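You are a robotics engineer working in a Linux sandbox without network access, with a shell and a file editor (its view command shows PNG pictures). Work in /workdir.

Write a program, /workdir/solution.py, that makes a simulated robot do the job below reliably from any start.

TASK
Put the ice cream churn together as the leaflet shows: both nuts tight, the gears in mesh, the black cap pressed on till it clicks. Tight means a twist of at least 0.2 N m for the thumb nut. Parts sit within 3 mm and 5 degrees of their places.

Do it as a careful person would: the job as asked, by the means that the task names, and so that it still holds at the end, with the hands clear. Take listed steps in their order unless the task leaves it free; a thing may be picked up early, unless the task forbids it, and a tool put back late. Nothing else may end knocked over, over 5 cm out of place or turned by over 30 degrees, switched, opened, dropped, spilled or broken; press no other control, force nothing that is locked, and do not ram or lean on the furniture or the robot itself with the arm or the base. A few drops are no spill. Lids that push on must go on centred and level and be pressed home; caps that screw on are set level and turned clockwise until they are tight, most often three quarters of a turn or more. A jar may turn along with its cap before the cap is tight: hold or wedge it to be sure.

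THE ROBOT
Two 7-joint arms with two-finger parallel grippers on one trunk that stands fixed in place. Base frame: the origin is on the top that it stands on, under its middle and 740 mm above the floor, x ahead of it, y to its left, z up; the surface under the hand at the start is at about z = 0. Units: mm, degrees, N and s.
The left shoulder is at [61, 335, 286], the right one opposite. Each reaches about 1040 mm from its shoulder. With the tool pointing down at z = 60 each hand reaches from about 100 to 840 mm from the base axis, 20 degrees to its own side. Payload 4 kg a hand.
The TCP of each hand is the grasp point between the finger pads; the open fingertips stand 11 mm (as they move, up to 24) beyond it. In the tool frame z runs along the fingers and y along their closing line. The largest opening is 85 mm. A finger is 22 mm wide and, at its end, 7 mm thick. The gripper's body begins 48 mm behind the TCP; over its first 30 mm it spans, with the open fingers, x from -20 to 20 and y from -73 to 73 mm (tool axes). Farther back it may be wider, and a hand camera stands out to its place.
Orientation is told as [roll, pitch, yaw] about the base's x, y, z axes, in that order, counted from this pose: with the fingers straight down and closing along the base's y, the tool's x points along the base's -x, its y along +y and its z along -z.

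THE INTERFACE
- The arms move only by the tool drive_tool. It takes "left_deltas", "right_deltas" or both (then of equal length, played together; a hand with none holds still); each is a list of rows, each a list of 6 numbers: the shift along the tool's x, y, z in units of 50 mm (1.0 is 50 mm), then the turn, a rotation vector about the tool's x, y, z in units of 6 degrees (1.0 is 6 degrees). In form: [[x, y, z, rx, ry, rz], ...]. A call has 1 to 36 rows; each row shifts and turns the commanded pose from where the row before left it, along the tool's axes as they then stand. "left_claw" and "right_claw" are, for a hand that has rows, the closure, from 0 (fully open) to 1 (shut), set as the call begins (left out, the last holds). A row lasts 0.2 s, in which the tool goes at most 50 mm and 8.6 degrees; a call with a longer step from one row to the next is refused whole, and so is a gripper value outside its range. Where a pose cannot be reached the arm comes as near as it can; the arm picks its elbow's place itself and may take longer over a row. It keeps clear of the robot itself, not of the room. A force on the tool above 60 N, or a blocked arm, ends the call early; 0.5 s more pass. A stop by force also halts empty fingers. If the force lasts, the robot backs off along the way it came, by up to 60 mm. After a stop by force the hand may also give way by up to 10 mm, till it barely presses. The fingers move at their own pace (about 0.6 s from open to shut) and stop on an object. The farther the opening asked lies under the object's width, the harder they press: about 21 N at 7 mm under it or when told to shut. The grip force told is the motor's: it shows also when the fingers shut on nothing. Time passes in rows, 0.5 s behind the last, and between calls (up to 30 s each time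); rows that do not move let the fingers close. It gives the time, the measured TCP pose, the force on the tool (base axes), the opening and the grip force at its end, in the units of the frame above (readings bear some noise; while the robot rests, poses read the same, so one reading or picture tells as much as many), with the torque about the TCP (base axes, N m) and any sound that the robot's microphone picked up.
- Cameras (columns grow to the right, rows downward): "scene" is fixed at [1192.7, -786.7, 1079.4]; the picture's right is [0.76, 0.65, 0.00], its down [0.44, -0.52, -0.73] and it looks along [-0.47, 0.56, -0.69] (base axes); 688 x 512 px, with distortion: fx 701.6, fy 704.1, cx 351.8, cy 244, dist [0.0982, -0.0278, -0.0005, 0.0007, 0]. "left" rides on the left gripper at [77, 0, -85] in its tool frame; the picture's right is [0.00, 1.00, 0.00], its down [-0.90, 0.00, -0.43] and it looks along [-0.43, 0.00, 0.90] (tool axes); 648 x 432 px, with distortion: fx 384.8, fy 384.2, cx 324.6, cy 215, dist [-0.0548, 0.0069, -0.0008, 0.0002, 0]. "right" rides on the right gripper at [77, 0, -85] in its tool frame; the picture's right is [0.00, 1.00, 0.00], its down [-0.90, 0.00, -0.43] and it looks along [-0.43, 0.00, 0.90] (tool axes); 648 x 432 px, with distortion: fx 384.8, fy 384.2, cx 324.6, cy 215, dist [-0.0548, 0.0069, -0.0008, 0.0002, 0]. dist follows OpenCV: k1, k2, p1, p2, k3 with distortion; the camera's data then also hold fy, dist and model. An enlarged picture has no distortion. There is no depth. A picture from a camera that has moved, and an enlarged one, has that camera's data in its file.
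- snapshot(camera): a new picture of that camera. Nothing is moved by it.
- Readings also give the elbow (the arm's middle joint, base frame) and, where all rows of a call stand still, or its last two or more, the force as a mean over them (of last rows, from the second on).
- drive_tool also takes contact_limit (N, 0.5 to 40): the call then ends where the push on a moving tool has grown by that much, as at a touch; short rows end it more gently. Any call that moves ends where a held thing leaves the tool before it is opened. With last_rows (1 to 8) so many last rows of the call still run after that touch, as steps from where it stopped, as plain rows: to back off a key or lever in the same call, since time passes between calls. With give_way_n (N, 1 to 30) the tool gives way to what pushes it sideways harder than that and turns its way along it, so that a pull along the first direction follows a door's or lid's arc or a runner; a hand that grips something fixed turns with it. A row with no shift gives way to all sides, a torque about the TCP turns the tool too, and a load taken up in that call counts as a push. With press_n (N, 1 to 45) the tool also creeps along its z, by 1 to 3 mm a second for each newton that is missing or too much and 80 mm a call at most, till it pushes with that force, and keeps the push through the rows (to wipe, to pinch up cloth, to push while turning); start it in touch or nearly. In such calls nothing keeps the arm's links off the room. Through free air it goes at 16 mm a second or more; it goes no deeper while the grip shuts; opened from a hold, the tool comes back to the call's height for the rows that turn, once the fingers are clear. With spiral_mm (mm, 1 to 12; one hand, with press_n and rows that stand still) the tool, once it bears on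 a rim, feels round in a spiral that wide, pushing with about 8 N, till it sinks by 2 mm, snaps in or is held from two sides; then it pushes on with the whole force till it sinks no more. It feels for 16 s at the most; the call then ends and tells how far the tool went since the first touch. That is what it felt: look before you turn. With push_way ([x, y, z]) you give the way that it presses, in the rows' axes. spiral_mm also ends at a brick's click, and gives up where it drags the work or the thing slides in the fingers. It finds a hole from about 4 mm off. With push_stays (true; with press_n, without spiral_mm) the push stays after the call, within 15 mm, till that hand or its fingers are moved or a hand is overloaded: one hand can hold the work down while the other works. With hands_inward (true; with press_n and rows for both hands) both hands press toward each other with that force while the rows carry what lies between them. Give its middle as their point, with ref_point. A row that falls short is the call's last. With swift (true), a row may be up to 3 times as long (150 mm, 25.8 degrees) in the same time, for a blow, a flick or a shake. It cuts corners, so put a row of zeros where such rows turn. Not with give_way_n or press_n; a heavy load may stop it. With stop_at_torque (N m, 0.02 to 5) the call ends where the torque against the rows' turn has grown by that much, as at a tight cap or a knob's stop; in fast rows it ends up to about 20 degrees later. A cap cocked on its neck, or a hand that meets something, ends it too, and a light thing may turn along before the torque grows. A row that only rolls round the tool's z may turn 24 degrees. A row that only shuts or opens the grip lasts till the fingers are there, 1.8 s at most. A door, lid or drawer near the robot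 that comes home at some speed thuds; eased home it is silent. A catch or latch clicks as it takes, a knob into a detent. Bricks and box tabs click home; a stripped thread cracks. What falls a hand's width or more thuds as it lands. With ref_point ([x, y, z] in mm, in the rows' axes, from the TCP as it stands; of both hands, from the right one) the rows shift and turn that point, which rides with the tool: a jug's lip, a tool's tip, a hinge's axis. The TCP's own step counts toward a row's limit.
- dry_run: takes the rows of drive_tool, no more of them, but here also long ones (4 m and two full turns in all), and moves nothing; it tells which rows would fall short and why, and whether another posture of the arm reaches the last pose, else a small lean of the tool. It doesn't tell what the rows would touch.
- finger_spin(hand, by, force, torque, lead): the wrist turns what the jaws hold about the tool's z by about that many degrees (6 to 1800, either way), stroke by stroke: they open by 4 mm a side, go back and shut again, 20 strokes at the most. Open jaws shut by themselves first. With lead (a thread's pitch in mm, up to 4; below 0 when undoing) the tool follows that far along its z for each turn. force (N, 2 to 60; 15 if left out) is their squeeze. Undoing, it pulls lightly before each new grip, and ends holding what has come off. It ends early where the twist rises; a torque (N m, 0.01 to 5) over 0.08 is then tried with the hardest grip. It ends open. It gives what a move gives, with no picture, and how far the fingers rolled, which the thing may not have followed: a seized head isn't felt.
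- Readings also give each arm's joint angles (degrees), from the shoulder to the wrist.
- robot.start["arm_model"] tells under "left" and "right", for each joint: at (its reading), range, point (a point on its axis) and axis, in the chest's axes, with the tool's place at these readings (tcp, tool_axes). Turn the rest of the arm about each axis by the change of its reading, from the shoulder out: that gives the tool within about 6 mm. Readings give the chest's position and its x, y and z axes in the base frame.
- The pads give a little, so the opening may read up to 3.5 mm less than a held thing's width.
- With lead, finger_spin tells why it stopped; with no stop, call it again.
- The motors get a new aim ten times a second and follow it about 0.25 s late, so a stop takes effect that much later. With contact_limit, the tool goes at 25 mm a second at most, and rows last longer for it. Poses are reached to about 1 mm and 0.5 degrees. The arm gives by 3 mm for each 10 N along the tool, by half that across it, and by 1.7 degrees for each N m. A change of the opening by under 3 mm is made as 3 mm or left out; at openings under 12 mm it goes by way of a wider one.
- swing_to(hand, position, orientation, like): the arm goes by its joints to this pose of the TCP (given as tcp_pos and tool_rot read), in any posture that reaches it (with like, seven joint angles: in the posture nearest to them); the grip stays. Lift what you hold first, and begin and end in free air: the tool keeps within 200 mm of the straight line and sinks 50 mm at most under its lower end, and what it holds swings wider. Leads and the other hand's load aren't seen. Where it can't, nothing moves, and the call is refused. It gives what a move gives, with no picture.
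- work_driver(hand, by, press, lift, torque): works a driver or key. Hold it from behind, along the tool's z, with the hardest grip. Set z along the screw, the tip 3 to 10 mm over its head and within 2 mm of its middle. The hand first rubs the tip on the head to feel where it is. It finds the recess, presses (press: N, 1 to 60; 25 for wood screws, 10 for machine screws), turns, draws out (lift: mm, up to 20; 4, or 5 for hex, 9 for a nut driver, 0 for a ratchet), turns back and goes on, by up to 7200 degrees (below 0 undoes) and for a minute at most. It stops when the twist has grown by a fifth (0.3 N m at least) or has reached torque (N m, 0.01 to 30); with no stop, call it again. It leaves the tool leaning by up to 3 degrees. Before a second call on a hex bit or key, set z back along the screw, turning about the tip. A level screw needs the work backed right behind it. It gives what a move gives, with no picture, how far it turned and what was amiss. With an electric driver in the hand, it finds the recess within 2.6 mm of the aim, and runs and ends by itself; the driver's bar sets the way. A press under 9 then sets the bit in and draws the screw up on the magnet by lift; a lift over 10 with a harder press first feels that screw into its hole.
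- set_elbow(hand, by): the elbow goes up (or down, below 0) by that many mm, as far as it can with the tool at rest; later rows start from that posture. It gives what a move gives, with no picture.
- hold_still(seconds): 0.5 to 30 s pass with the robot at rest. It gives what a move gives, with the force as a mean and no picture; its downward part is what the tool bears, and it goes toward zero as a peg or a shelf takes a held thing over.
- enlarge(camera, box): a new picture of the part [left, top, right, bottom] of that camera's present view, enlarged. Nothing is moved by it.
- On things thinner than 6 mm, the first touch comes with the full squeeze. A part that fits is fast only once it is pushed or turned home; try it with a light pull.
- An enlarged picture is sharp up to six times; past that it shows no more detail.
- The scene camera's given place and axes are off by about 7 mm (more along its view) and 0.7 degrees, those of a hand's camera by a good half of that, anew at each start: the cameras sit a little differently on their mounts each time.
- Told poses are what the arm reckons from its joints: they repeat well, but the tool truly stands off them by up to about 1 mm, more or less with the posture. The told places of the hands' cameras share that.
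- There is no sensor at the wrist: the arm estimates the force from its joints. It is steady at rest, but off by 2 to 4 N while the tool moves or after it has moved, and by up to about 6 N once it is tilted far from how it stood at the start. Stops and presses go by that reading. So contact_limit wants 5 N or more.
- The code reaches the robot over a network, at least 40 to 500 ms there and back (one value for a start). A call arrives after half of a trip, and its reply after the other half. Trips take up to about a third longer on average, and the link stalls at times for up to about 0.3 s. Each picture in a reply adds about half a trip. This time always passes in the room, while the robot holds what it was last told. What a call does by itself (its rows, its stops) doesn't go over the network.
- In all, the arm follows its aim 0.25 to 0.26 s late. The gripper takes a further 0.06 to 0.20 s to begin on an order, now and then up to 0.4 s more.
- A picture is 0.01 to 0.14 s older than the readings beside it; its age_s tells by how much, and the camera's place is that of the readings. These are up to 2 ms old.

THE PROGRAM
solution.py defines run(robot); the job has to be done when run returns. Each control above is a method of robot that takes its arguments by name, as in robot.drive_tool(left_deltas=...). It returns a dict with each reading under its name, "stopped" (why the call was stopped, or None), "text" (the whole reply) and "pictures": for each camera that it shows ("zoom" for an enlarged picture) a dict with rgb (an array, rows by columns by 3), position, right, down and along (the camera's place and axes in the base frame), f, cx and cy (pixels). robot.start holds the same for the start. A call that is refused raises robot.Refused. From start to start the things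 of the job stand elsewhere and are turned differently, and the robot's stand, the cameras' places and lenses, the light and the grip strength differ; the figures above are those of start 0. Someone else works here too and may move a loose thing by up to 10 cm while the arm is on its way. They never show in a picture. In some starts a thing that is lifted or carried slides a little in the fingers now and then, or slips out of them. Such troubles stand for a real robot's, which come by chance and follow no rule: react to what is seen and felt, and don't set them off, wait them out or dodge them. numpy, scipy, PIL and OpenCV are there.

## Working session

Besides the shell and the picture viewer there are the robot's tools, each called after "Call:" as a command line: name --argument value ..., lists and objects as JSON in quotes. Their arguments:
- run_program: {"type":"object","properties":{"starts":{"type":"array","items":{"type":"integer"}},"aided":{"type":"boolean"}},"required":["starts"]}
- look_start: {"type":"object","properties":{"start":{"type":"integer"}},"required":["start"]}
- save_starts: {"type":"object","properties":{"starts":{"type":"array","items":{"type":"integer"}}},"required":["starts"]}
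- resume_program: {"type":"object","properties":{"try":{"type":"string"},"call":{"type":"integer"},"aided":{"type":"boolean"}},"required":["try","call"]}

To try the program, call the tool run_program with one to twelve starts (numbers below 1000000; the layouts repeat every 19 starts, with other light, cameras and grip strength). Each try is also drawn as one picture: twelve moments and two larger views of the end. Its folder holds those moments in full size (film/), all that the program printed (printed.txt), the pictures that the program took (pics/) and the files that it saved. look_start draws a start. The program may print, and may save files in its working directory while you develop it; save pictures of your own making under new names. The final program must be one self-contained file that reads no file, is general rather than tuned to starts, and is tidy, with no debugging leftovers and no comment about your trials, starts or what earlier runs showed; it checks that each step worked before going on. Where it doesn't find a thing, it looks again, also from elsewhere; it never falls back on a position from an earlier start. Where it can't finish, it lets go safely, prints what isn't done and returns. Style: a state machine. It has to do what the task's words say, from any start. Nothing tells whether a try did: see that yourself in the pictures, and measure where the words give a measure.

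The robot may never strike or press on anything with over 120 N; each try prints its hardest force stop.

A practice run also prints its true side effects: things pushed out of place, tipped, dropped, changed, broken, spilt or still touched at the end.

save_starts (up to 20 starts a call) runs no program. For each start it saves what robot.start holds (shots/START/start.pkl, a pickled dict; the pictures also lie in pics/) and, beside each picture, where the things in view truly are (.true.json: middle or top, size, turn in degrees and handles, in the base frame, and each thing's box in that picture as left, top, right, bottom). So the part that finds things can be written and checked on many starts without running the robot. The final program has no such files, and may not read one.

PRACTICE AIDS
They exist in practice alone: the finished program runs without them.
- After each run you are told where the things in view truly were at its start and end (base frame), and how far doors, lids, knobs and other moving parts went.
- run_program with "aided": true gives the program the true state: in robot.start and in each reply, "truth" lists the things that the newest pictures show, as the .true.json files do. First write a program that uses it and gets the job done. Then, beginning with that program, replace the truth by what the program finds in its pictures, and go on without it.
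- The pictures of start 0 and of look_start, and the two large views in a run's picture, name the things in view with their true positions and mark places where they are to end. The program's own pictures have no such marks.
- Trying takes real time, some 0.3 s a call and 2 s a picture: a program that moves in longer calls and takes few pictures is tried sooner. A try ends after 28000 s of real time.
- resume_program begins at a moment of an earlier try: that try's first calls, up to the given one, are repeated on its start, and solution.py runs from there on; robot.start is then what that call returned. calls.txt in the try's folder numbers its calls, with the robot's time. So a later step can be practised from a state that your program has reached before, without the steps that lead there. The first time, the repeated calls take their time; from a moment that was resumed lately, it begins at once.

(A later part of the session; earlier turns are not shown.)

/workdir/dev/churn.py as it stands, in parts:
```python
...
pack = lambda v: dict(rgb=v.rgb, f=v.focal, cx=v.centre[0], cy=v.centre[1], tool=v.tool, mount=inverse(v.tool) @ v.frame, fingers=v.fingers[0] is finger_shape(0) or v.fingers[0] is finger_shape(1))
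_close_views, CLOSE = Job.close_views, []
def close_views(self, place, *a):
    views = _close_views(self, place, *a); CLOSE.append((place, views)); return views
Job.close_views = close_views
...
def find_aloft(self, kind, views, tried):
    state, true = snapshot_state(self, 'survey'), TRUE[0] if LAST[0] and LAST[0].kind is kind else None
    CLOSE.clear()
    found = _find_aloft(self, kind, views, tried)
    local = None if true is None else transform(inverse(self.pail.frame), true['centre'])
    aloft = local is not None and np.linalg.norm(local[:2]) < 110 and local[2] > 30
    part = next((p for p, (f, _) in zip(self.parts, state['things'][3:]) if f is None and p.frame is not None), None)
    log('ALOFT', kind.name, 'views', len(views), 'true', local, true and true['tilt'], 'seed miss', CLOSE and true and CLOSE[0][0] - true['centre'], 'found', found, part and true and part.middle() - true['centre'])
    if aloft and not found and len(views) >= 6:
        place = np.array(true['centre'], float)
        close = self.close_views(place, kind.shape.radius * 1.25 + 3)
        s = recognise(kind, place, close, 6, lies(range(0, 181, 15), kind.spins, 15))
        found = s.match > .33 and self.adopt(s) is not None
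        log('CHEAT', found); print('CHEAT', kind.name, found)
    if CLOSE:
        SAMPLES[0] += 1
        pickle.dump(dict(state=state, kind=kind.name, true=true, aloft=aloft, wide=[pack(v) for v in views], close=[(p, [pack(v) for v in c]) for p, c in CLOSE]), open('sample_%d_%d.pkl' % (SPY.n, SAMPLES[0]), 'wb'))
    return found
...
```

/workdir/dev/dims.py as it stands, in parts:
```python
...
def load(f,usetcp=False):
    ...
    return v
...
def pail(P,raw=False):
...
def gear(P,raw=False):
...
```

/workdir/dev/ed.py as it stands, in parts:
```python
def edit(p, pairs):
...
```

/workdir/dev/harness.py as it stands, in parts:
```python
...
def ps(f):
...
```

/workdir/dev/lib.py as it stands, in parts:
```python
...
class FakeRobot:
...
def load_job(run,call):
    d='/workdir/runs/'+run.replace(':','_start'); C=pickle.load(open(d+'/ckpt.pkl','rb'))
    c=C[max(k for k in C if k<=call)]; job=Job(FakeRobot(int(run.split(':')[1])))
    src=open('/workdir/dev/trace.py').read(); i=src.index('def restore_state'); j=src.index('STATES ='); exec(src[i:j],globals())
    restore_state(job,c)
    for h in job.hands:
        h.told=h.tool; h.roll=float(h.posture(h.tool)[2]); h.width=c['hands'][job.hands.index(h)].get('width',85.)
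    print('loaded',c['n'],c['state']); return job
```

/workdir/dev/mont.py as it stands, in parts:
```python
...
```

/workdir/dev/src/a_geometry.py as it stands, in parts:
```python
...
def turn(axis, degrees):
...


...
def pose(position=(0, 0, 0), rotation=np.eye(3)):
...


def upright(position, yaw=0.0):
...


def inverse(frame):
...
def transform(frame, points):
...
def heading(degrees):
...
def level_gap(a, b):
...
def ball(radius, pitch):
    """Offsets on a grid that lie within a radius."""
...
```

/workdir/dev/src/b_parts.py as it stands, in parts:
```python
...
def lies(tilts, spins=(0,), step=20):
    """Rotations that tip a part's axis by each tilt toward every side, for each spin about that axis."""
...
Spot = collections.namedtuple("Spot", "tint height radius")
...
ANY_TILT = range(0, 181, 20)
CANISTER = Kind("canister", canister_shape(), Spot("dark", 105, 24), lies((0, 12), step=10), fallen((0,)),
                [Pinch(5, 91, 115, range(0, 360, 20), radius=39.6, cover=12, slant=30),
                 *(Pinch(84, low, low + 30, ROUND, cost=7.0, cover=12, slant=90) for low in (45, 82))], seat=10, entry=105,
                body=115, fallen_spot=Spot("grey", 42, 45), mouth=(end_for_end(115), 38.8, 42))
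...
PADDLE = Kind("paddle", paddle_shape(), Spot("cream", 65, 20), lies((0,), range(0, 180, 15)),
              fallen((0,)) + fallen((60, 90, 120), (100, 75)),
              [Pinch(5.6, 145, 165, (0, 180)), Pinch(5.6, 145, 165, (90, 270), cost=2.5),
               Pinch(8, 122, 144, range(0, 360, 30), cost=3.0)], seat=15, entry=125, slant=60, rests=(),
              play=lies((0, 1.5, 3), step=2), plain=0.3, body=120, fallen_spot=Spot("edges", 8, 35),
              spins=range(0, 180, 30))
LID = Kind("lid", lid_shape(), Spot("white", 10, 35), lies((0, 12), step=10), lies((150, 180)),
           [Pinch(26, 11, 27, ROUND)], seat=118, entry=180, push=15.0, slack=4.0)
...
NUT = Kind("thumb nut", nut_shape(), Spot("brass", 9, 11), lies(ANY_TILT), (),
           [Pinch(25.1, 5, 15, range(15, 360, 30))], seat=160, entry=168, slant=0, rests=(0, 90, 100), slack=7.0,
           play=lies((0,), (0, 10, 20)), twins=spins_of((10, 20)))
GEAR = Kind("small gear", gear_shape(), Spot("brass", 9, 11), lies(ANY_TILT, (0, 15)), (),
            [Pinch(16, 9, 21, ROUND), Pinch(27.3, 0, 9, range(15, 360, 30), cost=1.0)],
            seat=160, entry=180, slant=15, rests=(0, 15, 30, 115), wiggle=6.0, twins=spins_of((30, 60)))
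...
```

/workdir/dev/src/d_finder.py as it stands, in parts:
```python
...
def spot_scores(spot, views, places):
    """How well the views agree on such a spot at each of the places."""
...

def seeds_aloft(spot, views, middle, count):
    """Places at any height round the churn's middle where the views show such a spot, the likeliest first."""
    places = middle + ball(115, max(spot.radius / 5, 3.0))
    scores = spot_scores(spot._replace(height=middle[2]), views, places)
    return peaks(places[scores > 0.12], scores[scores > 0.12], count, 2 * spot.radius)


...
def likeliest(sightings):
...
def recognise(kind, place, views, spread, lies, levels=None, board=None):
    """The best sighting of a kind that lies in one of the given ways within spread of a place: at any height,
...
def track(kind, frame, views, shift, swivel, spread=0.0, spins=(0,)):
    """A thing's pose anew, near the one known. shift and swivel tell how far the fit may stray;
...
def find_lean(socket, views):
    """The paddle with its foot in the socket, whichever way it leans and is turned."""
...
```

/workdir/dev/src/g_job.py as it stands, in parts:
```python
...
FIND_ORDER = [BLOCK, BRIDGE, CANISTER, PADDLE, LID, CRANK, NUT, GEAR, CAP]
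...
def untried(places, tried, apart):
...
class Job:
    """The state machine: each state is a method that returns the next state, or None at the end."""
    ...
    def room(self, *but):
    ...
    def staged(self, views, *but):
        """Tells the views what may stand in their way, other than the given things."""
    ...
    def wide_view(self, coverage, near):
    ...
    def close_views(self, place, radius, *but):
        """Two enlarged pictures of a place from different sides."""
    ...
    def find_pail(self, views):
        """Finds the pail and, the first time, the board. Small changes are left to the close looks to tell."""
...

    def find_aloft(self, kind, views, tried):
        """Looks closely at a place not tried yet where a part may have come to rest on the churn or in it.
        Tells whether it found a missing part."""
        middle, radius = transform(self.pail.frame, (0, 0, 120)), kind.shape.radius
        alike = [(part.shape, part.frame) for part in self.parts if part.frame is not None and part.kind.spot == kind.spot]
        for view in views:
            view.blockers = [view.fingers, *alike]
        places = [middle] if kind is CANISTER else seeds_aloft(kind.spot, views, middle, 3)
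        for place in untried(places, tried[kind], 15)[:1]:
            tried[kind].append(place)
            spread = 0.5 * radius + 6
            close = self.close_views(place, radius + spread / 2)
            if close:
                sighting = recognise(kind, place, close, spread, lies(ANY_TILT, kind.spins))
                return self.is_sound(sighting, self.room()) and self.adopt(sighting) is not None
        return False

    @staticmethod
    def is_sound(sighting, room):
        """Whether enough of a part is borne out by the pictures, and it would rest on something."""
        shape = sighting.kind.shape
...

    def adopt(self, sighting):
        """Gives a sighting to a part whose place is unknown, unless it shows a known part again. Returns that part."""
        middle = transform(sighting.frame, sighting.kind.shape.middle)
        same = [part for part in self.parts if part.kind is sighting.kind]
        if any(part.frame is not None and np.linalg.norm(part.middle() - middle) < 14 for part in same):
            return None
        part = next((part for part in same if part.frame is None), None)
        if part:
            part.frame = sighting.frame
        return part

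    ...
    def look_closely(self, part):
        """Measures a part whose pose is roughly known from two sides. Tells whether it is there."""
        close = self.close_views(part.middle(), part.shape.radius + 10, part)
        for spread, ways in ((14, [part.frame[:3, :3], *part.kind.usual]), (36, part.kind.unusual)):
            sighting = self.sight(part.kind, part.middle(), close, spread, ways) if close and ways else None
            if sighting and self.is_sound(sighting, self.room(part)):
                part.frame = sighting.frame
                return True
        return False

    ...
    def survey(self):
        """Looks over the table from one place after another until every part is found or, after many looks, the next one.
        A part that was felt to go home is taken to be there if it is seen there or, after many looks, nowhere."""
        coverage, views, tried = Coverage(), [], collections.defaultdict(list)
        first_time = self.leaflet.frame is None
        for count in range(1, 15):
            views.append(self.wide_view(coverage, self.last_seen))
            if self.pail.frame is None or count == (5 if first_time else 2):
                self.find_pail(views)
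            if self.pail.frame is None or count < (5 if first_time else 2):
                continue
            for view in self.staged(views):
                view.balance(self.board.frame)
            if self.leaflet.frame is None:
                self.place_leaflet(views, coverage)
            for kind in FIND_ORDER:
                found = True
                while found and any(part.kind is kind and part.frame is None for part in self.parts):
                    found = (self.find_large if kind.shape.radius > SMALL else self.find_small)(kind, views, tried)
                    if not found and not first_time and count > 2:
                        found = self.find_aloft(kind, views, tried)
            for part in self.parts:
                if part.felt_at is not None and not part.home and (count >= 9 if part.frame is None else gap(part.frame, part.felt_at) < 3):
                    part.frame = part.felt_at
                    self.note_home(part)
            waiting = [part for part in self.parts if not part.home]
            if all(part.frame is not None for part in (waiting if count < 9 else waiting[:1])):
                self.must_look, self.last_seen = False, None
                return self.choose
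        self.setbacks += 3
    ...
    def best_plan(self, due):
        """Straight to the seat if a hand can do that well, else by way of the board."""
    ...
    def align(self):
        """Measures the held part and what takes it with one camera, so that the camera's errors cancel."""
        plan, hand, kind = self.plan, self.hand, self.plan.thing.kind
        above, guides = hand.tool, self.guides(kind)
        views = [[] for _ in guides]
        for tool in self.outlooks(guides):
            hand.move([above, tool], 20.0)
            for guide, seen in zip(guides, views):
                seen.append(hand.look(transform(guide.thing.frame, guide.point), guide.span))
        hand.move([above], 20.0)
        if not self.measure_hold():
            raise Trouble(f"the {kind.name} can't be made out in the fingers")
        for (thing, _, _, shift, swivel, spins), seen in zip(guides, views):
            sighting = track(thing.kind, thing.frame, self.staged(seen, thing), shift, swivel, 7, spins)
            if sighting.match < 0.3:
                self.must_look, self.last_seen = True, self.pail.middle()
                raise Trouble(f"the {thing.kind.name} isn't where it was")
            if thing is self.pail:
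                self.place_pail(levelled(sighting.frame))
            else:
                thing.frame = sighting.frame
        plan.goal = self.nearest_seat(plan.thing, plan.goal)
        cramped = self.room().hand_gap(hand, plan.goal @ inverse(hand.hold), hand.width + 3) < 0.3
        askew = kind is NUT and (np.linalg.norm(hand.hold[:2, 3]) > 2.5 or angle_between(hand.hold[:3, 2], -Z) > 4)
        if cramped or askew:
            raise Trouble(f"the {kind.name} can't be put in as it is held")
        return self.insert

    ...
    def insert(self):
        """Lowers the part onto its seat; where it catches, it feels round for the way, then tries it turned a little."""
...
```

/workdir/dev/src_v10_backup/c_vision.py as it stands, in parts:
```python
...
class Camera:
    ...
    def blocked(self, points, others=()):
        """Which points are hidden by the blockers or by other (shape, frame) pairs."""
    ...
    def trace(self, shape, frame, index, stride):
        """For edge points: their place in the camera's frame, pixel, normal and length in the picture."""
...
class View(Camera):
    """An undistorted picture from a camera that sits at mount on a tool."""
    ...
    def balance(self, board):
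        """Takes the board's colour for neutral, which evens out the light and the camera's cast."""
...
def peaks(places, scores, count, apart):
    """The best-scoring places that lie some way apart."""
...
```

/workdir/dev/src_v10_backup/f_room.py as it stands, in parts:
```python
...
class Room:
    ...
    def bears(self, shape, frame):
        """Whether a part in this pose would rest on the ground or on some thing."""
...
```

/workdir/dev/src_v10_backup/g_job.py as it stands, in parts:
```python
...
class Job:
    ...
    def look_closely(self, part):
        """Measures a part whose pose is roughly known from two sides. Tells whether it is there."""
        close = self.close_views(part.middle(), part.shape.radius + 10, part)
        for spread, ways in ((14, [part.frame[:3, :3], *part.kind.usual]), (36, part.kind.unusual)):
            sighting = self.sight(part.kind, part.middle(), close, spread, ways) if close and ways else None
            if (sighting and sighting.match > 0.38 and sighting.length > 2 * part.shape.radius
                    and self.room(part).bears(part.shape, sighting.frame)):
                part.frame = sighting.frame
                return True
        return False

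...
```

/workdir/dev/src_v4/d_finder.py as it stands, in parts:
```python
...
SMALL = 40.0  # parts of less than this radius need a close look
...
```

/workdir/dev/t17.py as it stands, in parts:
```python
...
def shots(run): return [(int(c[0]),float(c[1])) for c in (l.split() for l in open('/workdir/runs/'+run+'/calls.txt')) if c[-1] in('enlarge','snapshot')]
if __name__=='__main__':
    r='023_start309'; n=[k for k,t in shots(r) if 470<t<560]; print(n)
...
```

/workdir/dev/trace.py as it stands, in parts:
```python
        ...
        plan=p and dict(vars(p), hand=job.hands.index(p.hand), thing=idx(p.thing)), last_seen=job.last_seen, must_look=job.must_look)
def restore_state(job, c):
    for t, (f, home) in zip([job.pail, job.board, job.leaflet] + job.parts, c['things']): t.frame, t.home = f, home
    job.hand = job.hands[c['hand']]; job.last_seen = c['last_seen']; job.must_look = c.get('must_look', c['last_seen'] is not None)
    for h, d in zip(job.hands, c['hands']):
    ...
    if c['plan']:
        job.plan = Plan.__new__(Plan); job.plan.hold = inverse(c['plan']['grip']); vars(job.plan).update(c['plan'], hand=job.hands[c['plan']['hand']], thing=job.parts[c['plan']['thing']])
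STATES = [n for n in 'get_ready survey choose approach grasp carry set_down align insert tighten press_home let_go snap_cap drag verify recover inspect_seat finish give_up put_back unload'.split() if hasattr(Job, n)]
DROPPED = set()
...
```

View /tmp/a.png

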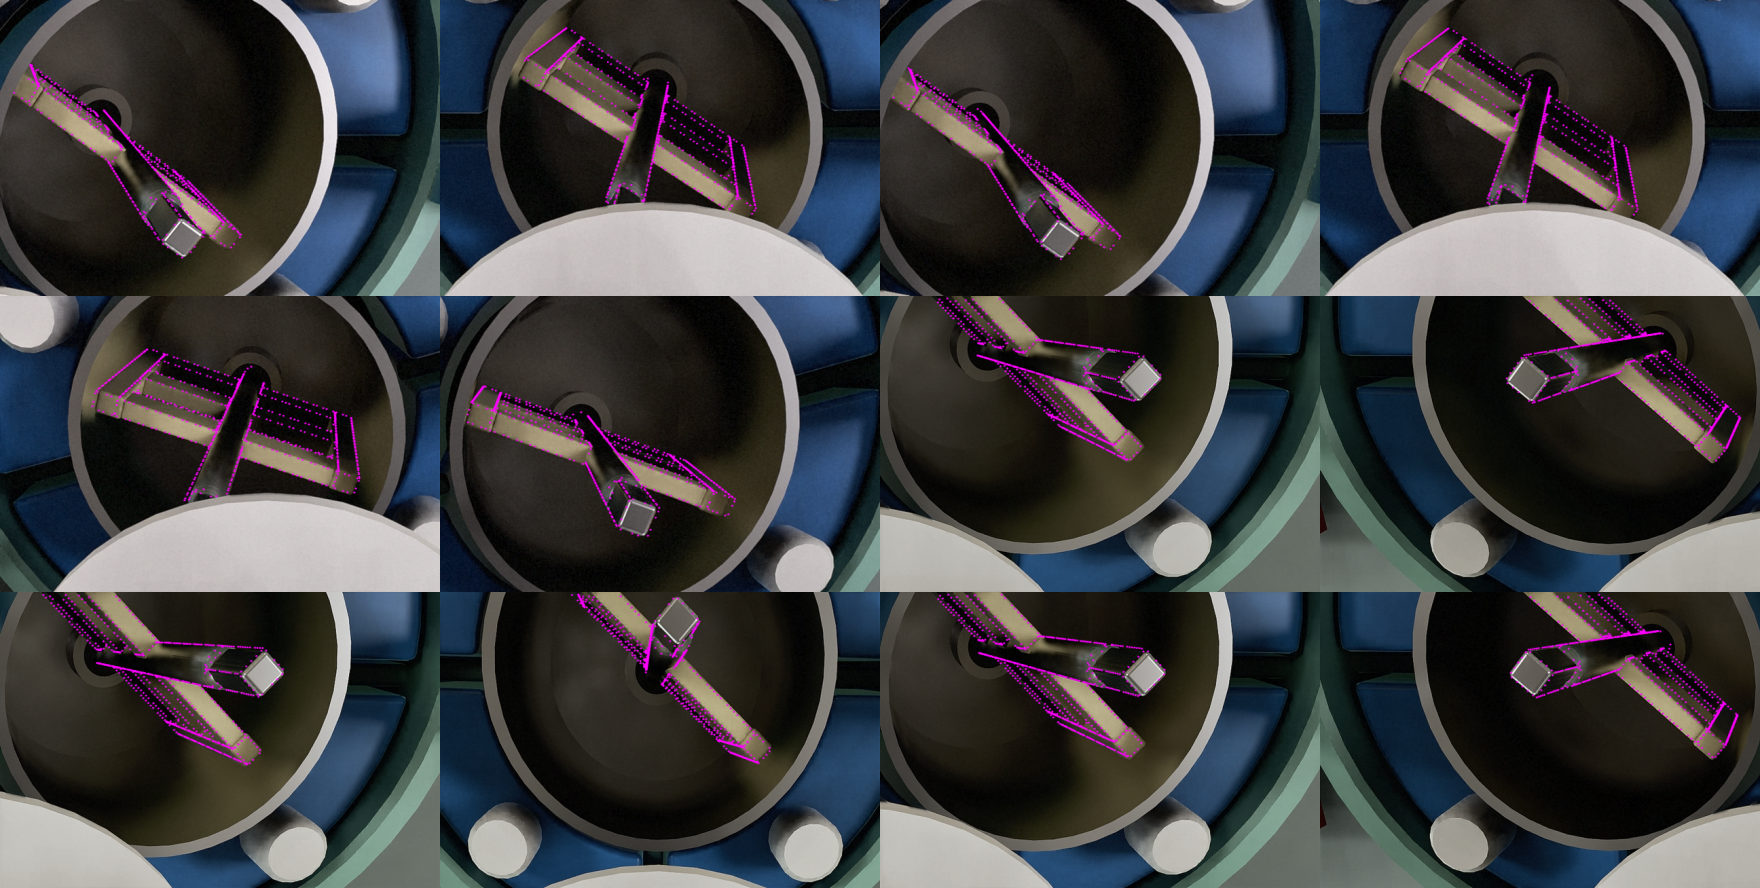

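```bash
cd /workdir/dev; cat > t32.py <<'E'
from lib import *
src=open('/workdir/dev/trace.py').read(); i=src.index('def restore_state'); j=src.index('STATES ='); exec(src[i:j],globals())
def unpack(p): return View(p,p['tool'],p['mount'],0 if p['fingers'] else 85)
def sample(f):
    S=pickle.load(open(f,'rb')); job=Job(FakeRobot(0)); restore_state(job,S['state'])
    kind=[k for k in FIND_ORDER if k.name==S['kind']][0]
    W=[unpack(p) for p in S['wide']]
    for v in job.staged(W): v.balance(job.board.frame)
    return S,job,kind,W
def files(): return sorted(glob.glob('/workdir/runs/02[7-9]_start*/sample_*.pkl'),key=lambda f:(f.split('/')[-2],int(f.split('_')[-2])))
if __name__=='__main__':
  for f in files():
    if '409' in f and int(f.split('_')[-2]) not in (181,185,240,294,307,351): continue
    S,job,kind,W=sample(f)
    if kind is CANISTER: continue
    true=np.array(S['true']['centre']) if '409' not in f else np.array([475,35,190.]) if int(f.split('_')[-2])<200 else None
    middle=transform(job.pail.frame,(0,0,120))
    alike=[(p.shape,p.frame) for p in job.parts if p.frame is not None and p.kind.spot==kind.spot]
    print(f.split('/')[-2][-3:],f.split('_')[-2],kind.name,len(W))
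    for spot in {kind.spot,kind.spot._replace(radius=kind.spot.radius*1.6)}:
        for v in W: v.blockers=[v.fingers,*alike]
        places=middle+ball(115,max(spot.radius/5,3.)); sc=spot_scores(spot._replace(height=middle[2]),W,places)
        P=peaks(places[sc>.08],sc[sc>.08],5,2*spot.radius); job.staged(W)
        out=[]
        for p in P:
            out.append('%s s%.2f b%d'%('%3.0f'%np.linalg.norm(p-true) if true is not None else '-',sc[np.all(places==p,1)][0],sum(v.blocked(p[None])[0] for v in W)))
        print('    r%.0f'%spot.radius,' | '.join(out))
E
python3 t32.py
```

```text
400 256 paddle 3
    r20  39 s0.52 b0 |  24 s0.47 b1 |  76 s0.47 b0 |  50 s0.37 b1 | 117 s0.36 b1
    r32  27 s0.34 b1 |  90 s0.32 b0 |  47 s0.29 b1 | 155 s0.28 b1 | 129 s0.14 b3
400 302 lid 3
    r56  14 s0.46 b0 | 128 s0.33 b3
    r35  12 s0.60 b0 |  64 s0.50 b2 | 124 s0.38 b3 |  76 s0.35 b1 | 133 s0.28 b3
401 208 paddle 3
    r20  22 s0.56 b0 |  65 s0.52 b0 | 106 s0.50 b1 |  57 s0.50 b0 |  39 s0.48 b0
    r32  18 s0.43 b0 |  69 s0.40 b0 | 134 s0.34 b3 |  63 s0.33 b0 | 110 s0.22 b1
404 256 thumb nut 3
    r11   4 s0.69 b0 |  24 s0.52 b0 |  22 s0.49 b3 |  46 s0.45 b3 |  48 s0.44 b0
    r18   6 s0.61 b0 |  36 s0.37 b3 |  38 s0.36 b0 |  72 s0.33 b2 | 111 s0.29 b3
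404 308 thumb nut 3
    r11   5 s0.70 b0 |  24 s0.54 b0 |  21 s0.54 b3 |  45 s0.45 b2 |  47 s0.43 b0
    r18   5 s0.63 b0 |  35 s0.40 b2 |  39 s0.36 b0 |  70 s0.34 b2 | 106 s0.29 b2
404 360 small gear 3
    r11   8 s0.69 b0 |  17 s0.51 b3 |  32 s0.48 b0 |  44 s0.47 b3 |  69 s0.44 b3
    r18   3 s0.44 b0 |  33 s0.36 b3 |  68 s0.34 b3 |  39 s0.34 b0 |  74 s0.26 b0
404 376 small gear 3
    r11   5 s0.61 b0 |  19 s0.52 b0 |  27 s0.43 b0 | 141 s0.40 b1 |  41 s0.38 b3
    r18  14 s0.33 b0 |  22 s0.29 b0 |  49 s0.23 b3 | 121 s0.22 b1 |  83 s0.22 b1
404 392 small gear 3
    r11   7 s0.69 b0 |  19 s0.57 b0 |  29 s0.53 b3 | 144 s0.45 b1 |  51 s0.43 b3
    r18  11 s0.39 b0 |  26 s0.32 b0 |  46 s0.28 b3 | 145 s0.23 b1 | 127 s0.22 b1
408 151 freezer block 3
    r35  32 s0.72 b0 | 100 s0.65 b1 | 105 s0.61 b3 |  48 s0.57 b0 |  53 s0.36 b0
    r22  92 s0.56 b2 |  51 s0.56 b0 |  53 s0.55 b1 |  30 s0.55 b0 |  29 s0.54 b0
408 158 freezer block 4
    r35  22 s0.72 b1 | 100 s0.65 b2 |  74 s0.60 b2 |  69 s0.40 b2 | 125 s0.38 b4
    r22  45 s0.60 b0 |  58 s0.58 b0 |  23 s0.54 b1 |  29 s0.54 b1 |  89 s0.53 b2
408 267 freezer block 3
    r35  26 s0.65 b0 |  95 s0.44 b3 |  66 s0.40 b1 |  68 s0.40 b1 |  48 s0.32 b1
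    r22  47 s0.62 b0 |  35 s0.57 b0 |  37 s0.56 b1 |  87 s0.55 b0 |  57 s0.51 b1
408 345 freezer block 3
    r35  26 s0.63 b0 | 112 s0.57 b3 |  83 s0.56 b1 |  92 s0.40 b3 |  72 s0.39 b2
    r22  37 s0.59 b0 |  61 s0.56 b2 | 136 s0.56 b3 |  81 s0.53 b1 |  37 s0.52 b0
408 414 paddle 3
    r20  25 s0.51 b0 |  22 s0.47 b0 |  58 s0.45 b0 |  56 s0.44 b1 |  84 s0.44 b1
    r32  40 s0.45 b0 |  81 s0.43 b3 |  83 s0.41 b1 |  65 s0.28 b1 | 129 s0.27 b3
409 181 freezer block 3
    r35  46 s0.64 b0 |  40 s0.59 b1 | 119 s0.50 b0 |  42 s0.34 b0 | 179 s0.31 b3
    r22  65 s0.60 b0 |  48 s0.57 b1 |  37 s0.56 b1 | 105 s0.55 b0 |  38 s0.48 b0
409 185 freezer block 3
    r35  40 s0.37 b2 |  64 s0.27 b2 | 137 s0.21 b3 | 176 s0.12 b2 | 126 s0.12 b3
    r22  40 s0.54 b1 |  87 s0.42 b3 |  53 s0.41 b1 | 130 s0.37 b3 | 105 s0.26 b3
409 240 freezer block 3
    r35 - s0.34 b0 | - s0.25 b3 | - s0.18 b0 | - s0.17 b0 | - s0.14 b0
    r22 - s0.50 b0 | - s0.39 b2 | - s0.38 b0 | - s0.34 b0 | - s0.31 b2
409 294 freezer block 12
    r35 - s0.36 b12 | - s0.22 b12 | - s0.18 b1 | - s0.16 b1 | - s0.15 b12
    r22 - s0.60 b4 | - s0.43 b12 | - s0.39 b12 | - s0.38 b1 | - s0.35 b12
409 307 freezer block 3
    r35 - s0.22 b2 | - s0.17 b3 | - s0.12 b1 | - s0.12 b0 | - s0.11 b3
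    r22 - s0.40 b2 | - s0.30 b1 | - s0.28 b3 | - s0.27 b0 | - s0.24 b3
409 351 freezer block 3
    r35 - s0.22 b3 | - s0.16 b3 | - s0.13 b0 | - s0.11 b3 | - s0.10 b0
    r22 - s0.39 b2 | - s0.29 b1 | - s0.27 b3 | - s0.26 b0 | - s0.24 b3
```

```bash
cd /workdir/dev; python3 - <<'E'
from ed import edit
edit('d_finder.py',[
('''def seeds_aloft(spot, views, middle, count):
    """Places at any height round the churn's middle where the views show such a spot, the likeliest first."""
    places = middle + ball(115, max(spot.radius / 5, 3.0))
    scores = spot_scores(spot._replace(height=middle[2]), views, places)
    return peaks(places[scores > 0.12], scores[scores > 0.12], count, 2 * spot.radius)
''','''def seeds_aloft(kind, views, middle, count):
    """Places at any height round the churn's middle where the views show a kind's colour, the likeliest first."""
    spot = Spot(kind.spot.tint, middle[2], max(kind.spot.radius, 0.45 * kind.shape.radius))
    places = middle + ball(115, max(spot.radius / 6, 3.5))
    scores = spot_scores(spot, views, places)
    return peaks(places[scores > 0.2], scores[scores > 0.2], count, 1.5 * spot.radius)
''')])
s=open('src/g_job.py').read()
a=s.index('    def find_aloft('); b=s.index('    def adopt(')
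s=s[:a]+'''    def find_aloft(self, kind, views, tried):
        """Looks closely at a place not tried yet where a part may have come to rest on the churn or in it.
        Tells whether it found a missing part."""
        middle, radius = transform(self.pail.frame, (0, 0, 120)), kind.shape.radius
        alike = [(part.shape, part.frame) for part in self.parts if part.frame is not None and part.kind.spot == kind.spot]
        for view in views:
            view.blockers = [view.fingers, *alike]
        places = [middle] if kind is CANISTER else [place for place in seeds_aloft(kind, views, middle, 4)
                                                    if not all(view.blocked(place[None]) for view in self.staged(views))]
        for place in untried(places, tried[kind], 12)[:1]:
            tried[kind].append(place)
            spread = min(0.5 * radius + 6, 45)
            close = self.close_views(place, radius + spread / 2)
            if close:
                sighting = recognise(kind, place, close, spread, lies(ANY_TILT, kind.spins))
                sound = sighting.match > 0.45 and sighting.length > 6 * radius and self.room().bears(kind.shape, sighting.frame)
                return sound and self.adopt(sighting) is not None
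        return False

'''+s[b:]
open('src/g_job.py','w').write(s)
edit('g_job.py',[
('''            if sighting and self.is_sound(sighting, self.room(part)):
''','''            if (sighting and sighting.match > 0.38 and sighting.length > 2 * part.shape.radius
                    and self.room(part).bears(part.shape, sighting.frame)):
'''),
('''        first_time = self.leaflet.frame is None
        for count in range(1, 15):
            views.append(self.wide_view(coverage, self.last_seen))
            if self.pail.frame is None or count == (5 if first_time else 2):
                self.find_pail(views)
            if self.pail.frame is None or count < (5 if first_time else 2):
                continue
''','''        first_time = self.leaflet.frame is None
        over_churn = self.last_seen is not None and level_gap(pose(self.last_seen), self.pail.frame) < 130
        enough = 5 if first_time else 3 if over_churn else 2
        for count in range(1, 15):
            views.append(self.wide_view(coverage, self.last_seen))
            if self.pail.frame is None or count == enough:
                self.find_pail(views)
            if self.pail.frame is None or count < enough:
                continue
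'''),
('''                found = True
                while found and any(part.kind is kind and part.frame is None for part in self.parts):
                    found = (self.find_large if kind.shape.radius > SMALL else self.find_small)(kind, views, tried)
                    if not found and not first_time and count > 2:
                        found = self.find_aloft(kind, views, tried)
''','''                searches = [self.find_large if kind.shape.radius > SMALL else self.find_small]
                if not first_time and count in (3, 4, 7, 11):
                    searches.insert(0 if over_churn else 1, self.find_aloft)
                found = True
                while found and any(part.kind is kind and part.frame is None for part in self.parts):
                    found = any(search(kind, views, tried) for search in searches)
'''),
('''            sighting = track(thing.kind, thing.frame, self.staged(seen, thing), shift, swivel, 7, spins)
''','''            sighting = track(thing.kind, thing.frame, self.staged(seen, thing), shift, swivel, 7, spins)
            if kind is LID and thing.kind is PADDLE and sighting.match < 0.5:
                socket = transform(self.part(CANISTER).frame, (PADDLE.seat - CANISTER.seat) * Z)
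                sighting = likeliest([sighting, find_lean(socket, seen)])
'''),
])
E
cat > t33.py <<'E'
from t32 import *
job=load_job('027:404',361); gear=job.part(GEAR); print(ps(gear.frame), transform(inverse(job.pail.frame),gear.middle()), job.pail.frame[:3,:3].T@gear.frame[:3,2])
rnd=np.random.default_rng(0)
nut=[p for p in job.parts if p.kind is NUT][1]; keep=gear.frame; gear.frame=upright((600,400,11),0); nut.home=False
for part in (nut,gear):
  if part is gear: nut.frame=job.pail.frame@pose((-88,0,160)); nut.home=True
  for lie,tilt in (('flat',0),('upside down',180),('side',100 if part is nut else 120)):
    res=[]
    for ang in (25,60,75,90,110,160,205,240,270,290):
        R=turn(Z,rnd.uniform(0,360))@turn(X,tilt)@turn(Z,rnd.uniform(0,360)); m=job.pail.frame[:3,3]+job.pail.frame[:3,:3]@heading(ang)*60
        f=pose(m-R@part.shape.middle,R); f[2,3]=104-(part.shape.vertices@R[2]).min(); part.frame=f
        job.regrasps=0; p=job.best_plan([part]); res.append('-' if p is None else 'F' if p.final else 'r')
    print(part.kind.name,lie,''.join(res),flush=True)
E
time python3 t33.py; python3 mont.py 2 900 ../runs/027_start404/ov_167*
```

```text
Still running in the background as job /tmp/bash_jobs.1000/ddd430ce7950 (pid 32201).
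```

View /tmp/a.png

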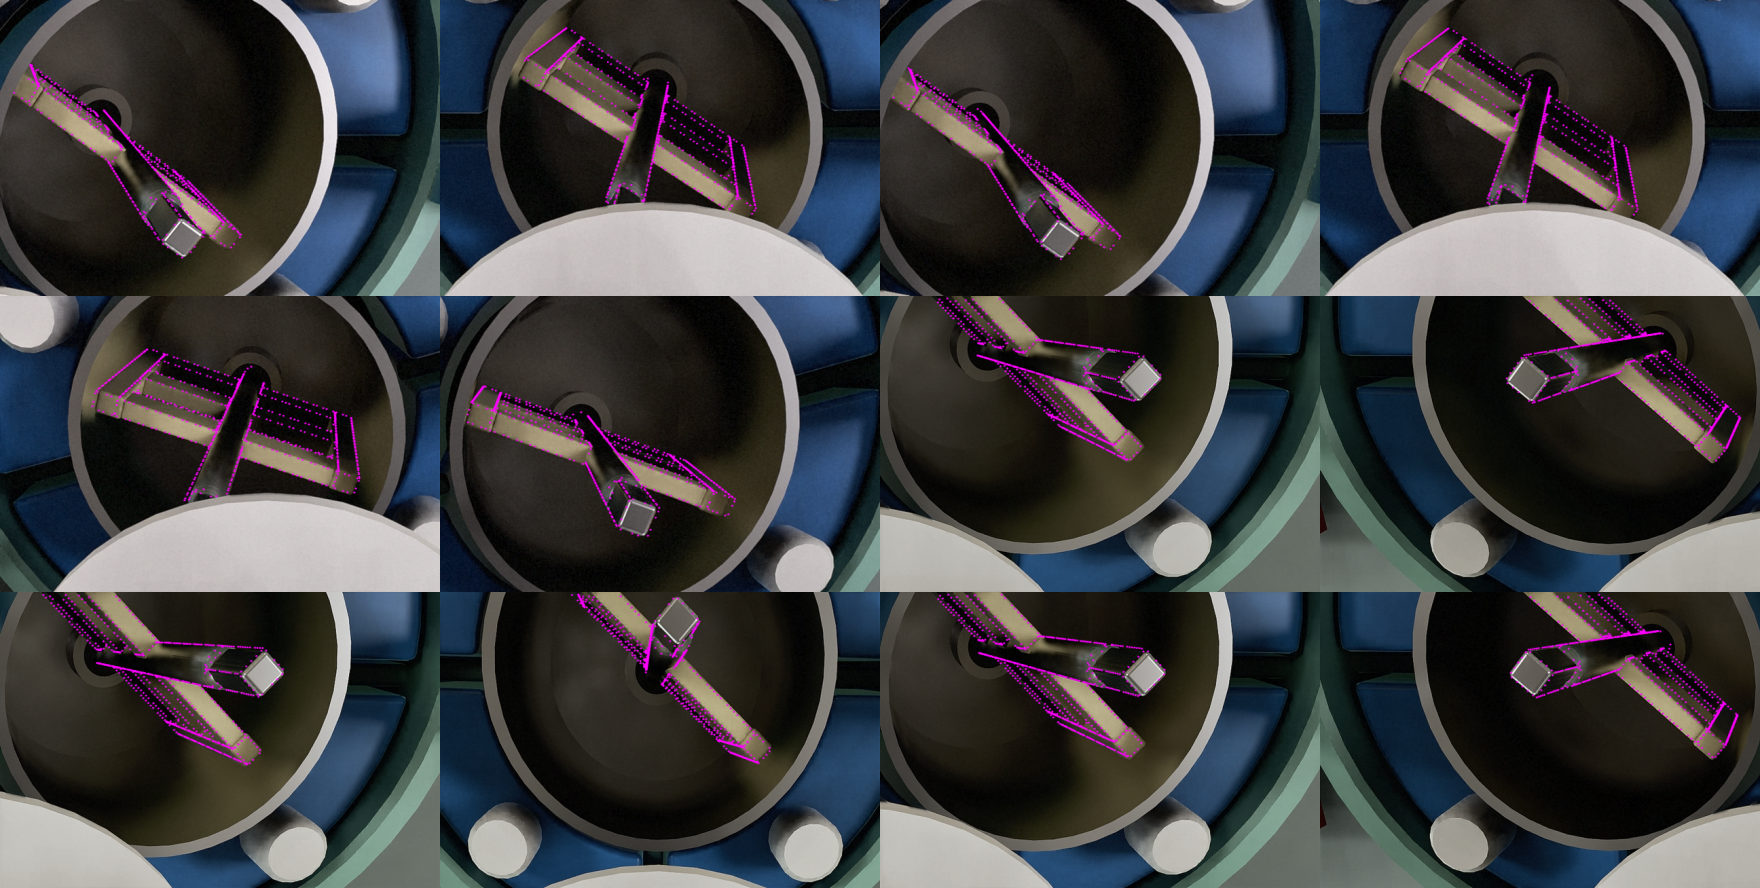

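```bash
J=/tmp/bash_jobs.1000/ddd430ce7950; cat $J/stdout; kill -- -$(cat $J/pid); cd /workdir/dev; python3 mont.py 1 1300 ../runs/027_start404/ov_167*
```

```text
(no output)
```

View /tmp/a.png

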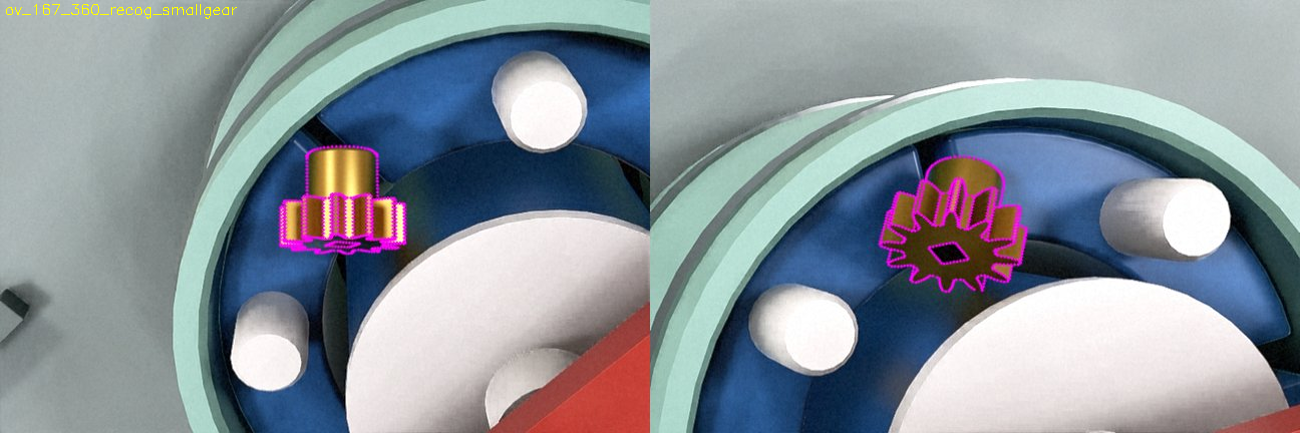

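```bash
cd /workdir/dev; grep -n "find_lean\|over_churn" src/g_job.py | cut -c1-140; python3 - <<'E'
from ed import edit
edit('churn.py',[("views = _close_views(self, place, *a); CLOSE.append((place, views)); return views","views = _close_views(self, place, *a); CLOSE[:] = CLOSE[-1:] + [(place, [pack(v) for v in views])]; return views"),
("close=[(p, [pack(v) for v in c]) for p, c in CLOSE])","close=list(CLOSE))")])
E
cat > dev.json <<'E'
{"max_setbacks":6,"max_time":1650,"go_on":false,"wide":55,"rise":20,"seed":1,
"schedule":[[0,1,3,5,6],[2,4,5,6],[5,6,7],[6,7,11],[7,11,12],[11,12],[7,8,12],[0,5,6,7],[6,9,11],[5,10,12]]}
E
cat > t34.py <<'E'
from t32 import *
import resource
for f in files():
    n=int(f.split('_')[-2]); r=f.split('/')[-2][-3:]
    if (r,n) not in (('400',256),('404',256),('408',151),('409',240),('409',294)): continue
    S,job,kind,W=sample(f); t=time.time(); got=[]
    job.close_views=lambda place,radius:(got.append(place),[])[1]
    print(r,n,job.find_aloft(kind,W,collections.defaultdict(list)),[np.round(g-S['true']['centre']) for g in got],'%.1fs'%(time.time()-t),resource.getrusage(0).ru_maxrss//1000,'MB')
E
timeout 200 python3 t34.py; ./build.sh harness.py trace.py churn.py; cp dev.json ../dev.json; python3 -c "import ast;ast.parse(open('/workdir/solution.py').read())"
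```

```text
333:        over_churn = self.last_seen is not None and level_gap(pose(self.last_seen), self.pail.frame) < 130
334:        enough = 5 if first_time else 3 if over_churn else 2
348:                    searches.insert(0 if over_churn else 1, self.find_aloft)
563:                sighting = likeliest([sighting, find_lean(socket, seen)])
400 256 False [array([ -3.,  -6., -19.])] 0.3s 187 MB
404 256 False [array([-0., -2.,  7.])] 0.4s 219 MB
408 151 False [array([ 23.,  22., -27.])] 0.2s 219 MB
409 240 False [array([-492.,  113.,  842.])] 0.3s 219 MB
409 294 False [array([-470.,  140.,  777.])] 1.0s 333 MB
```

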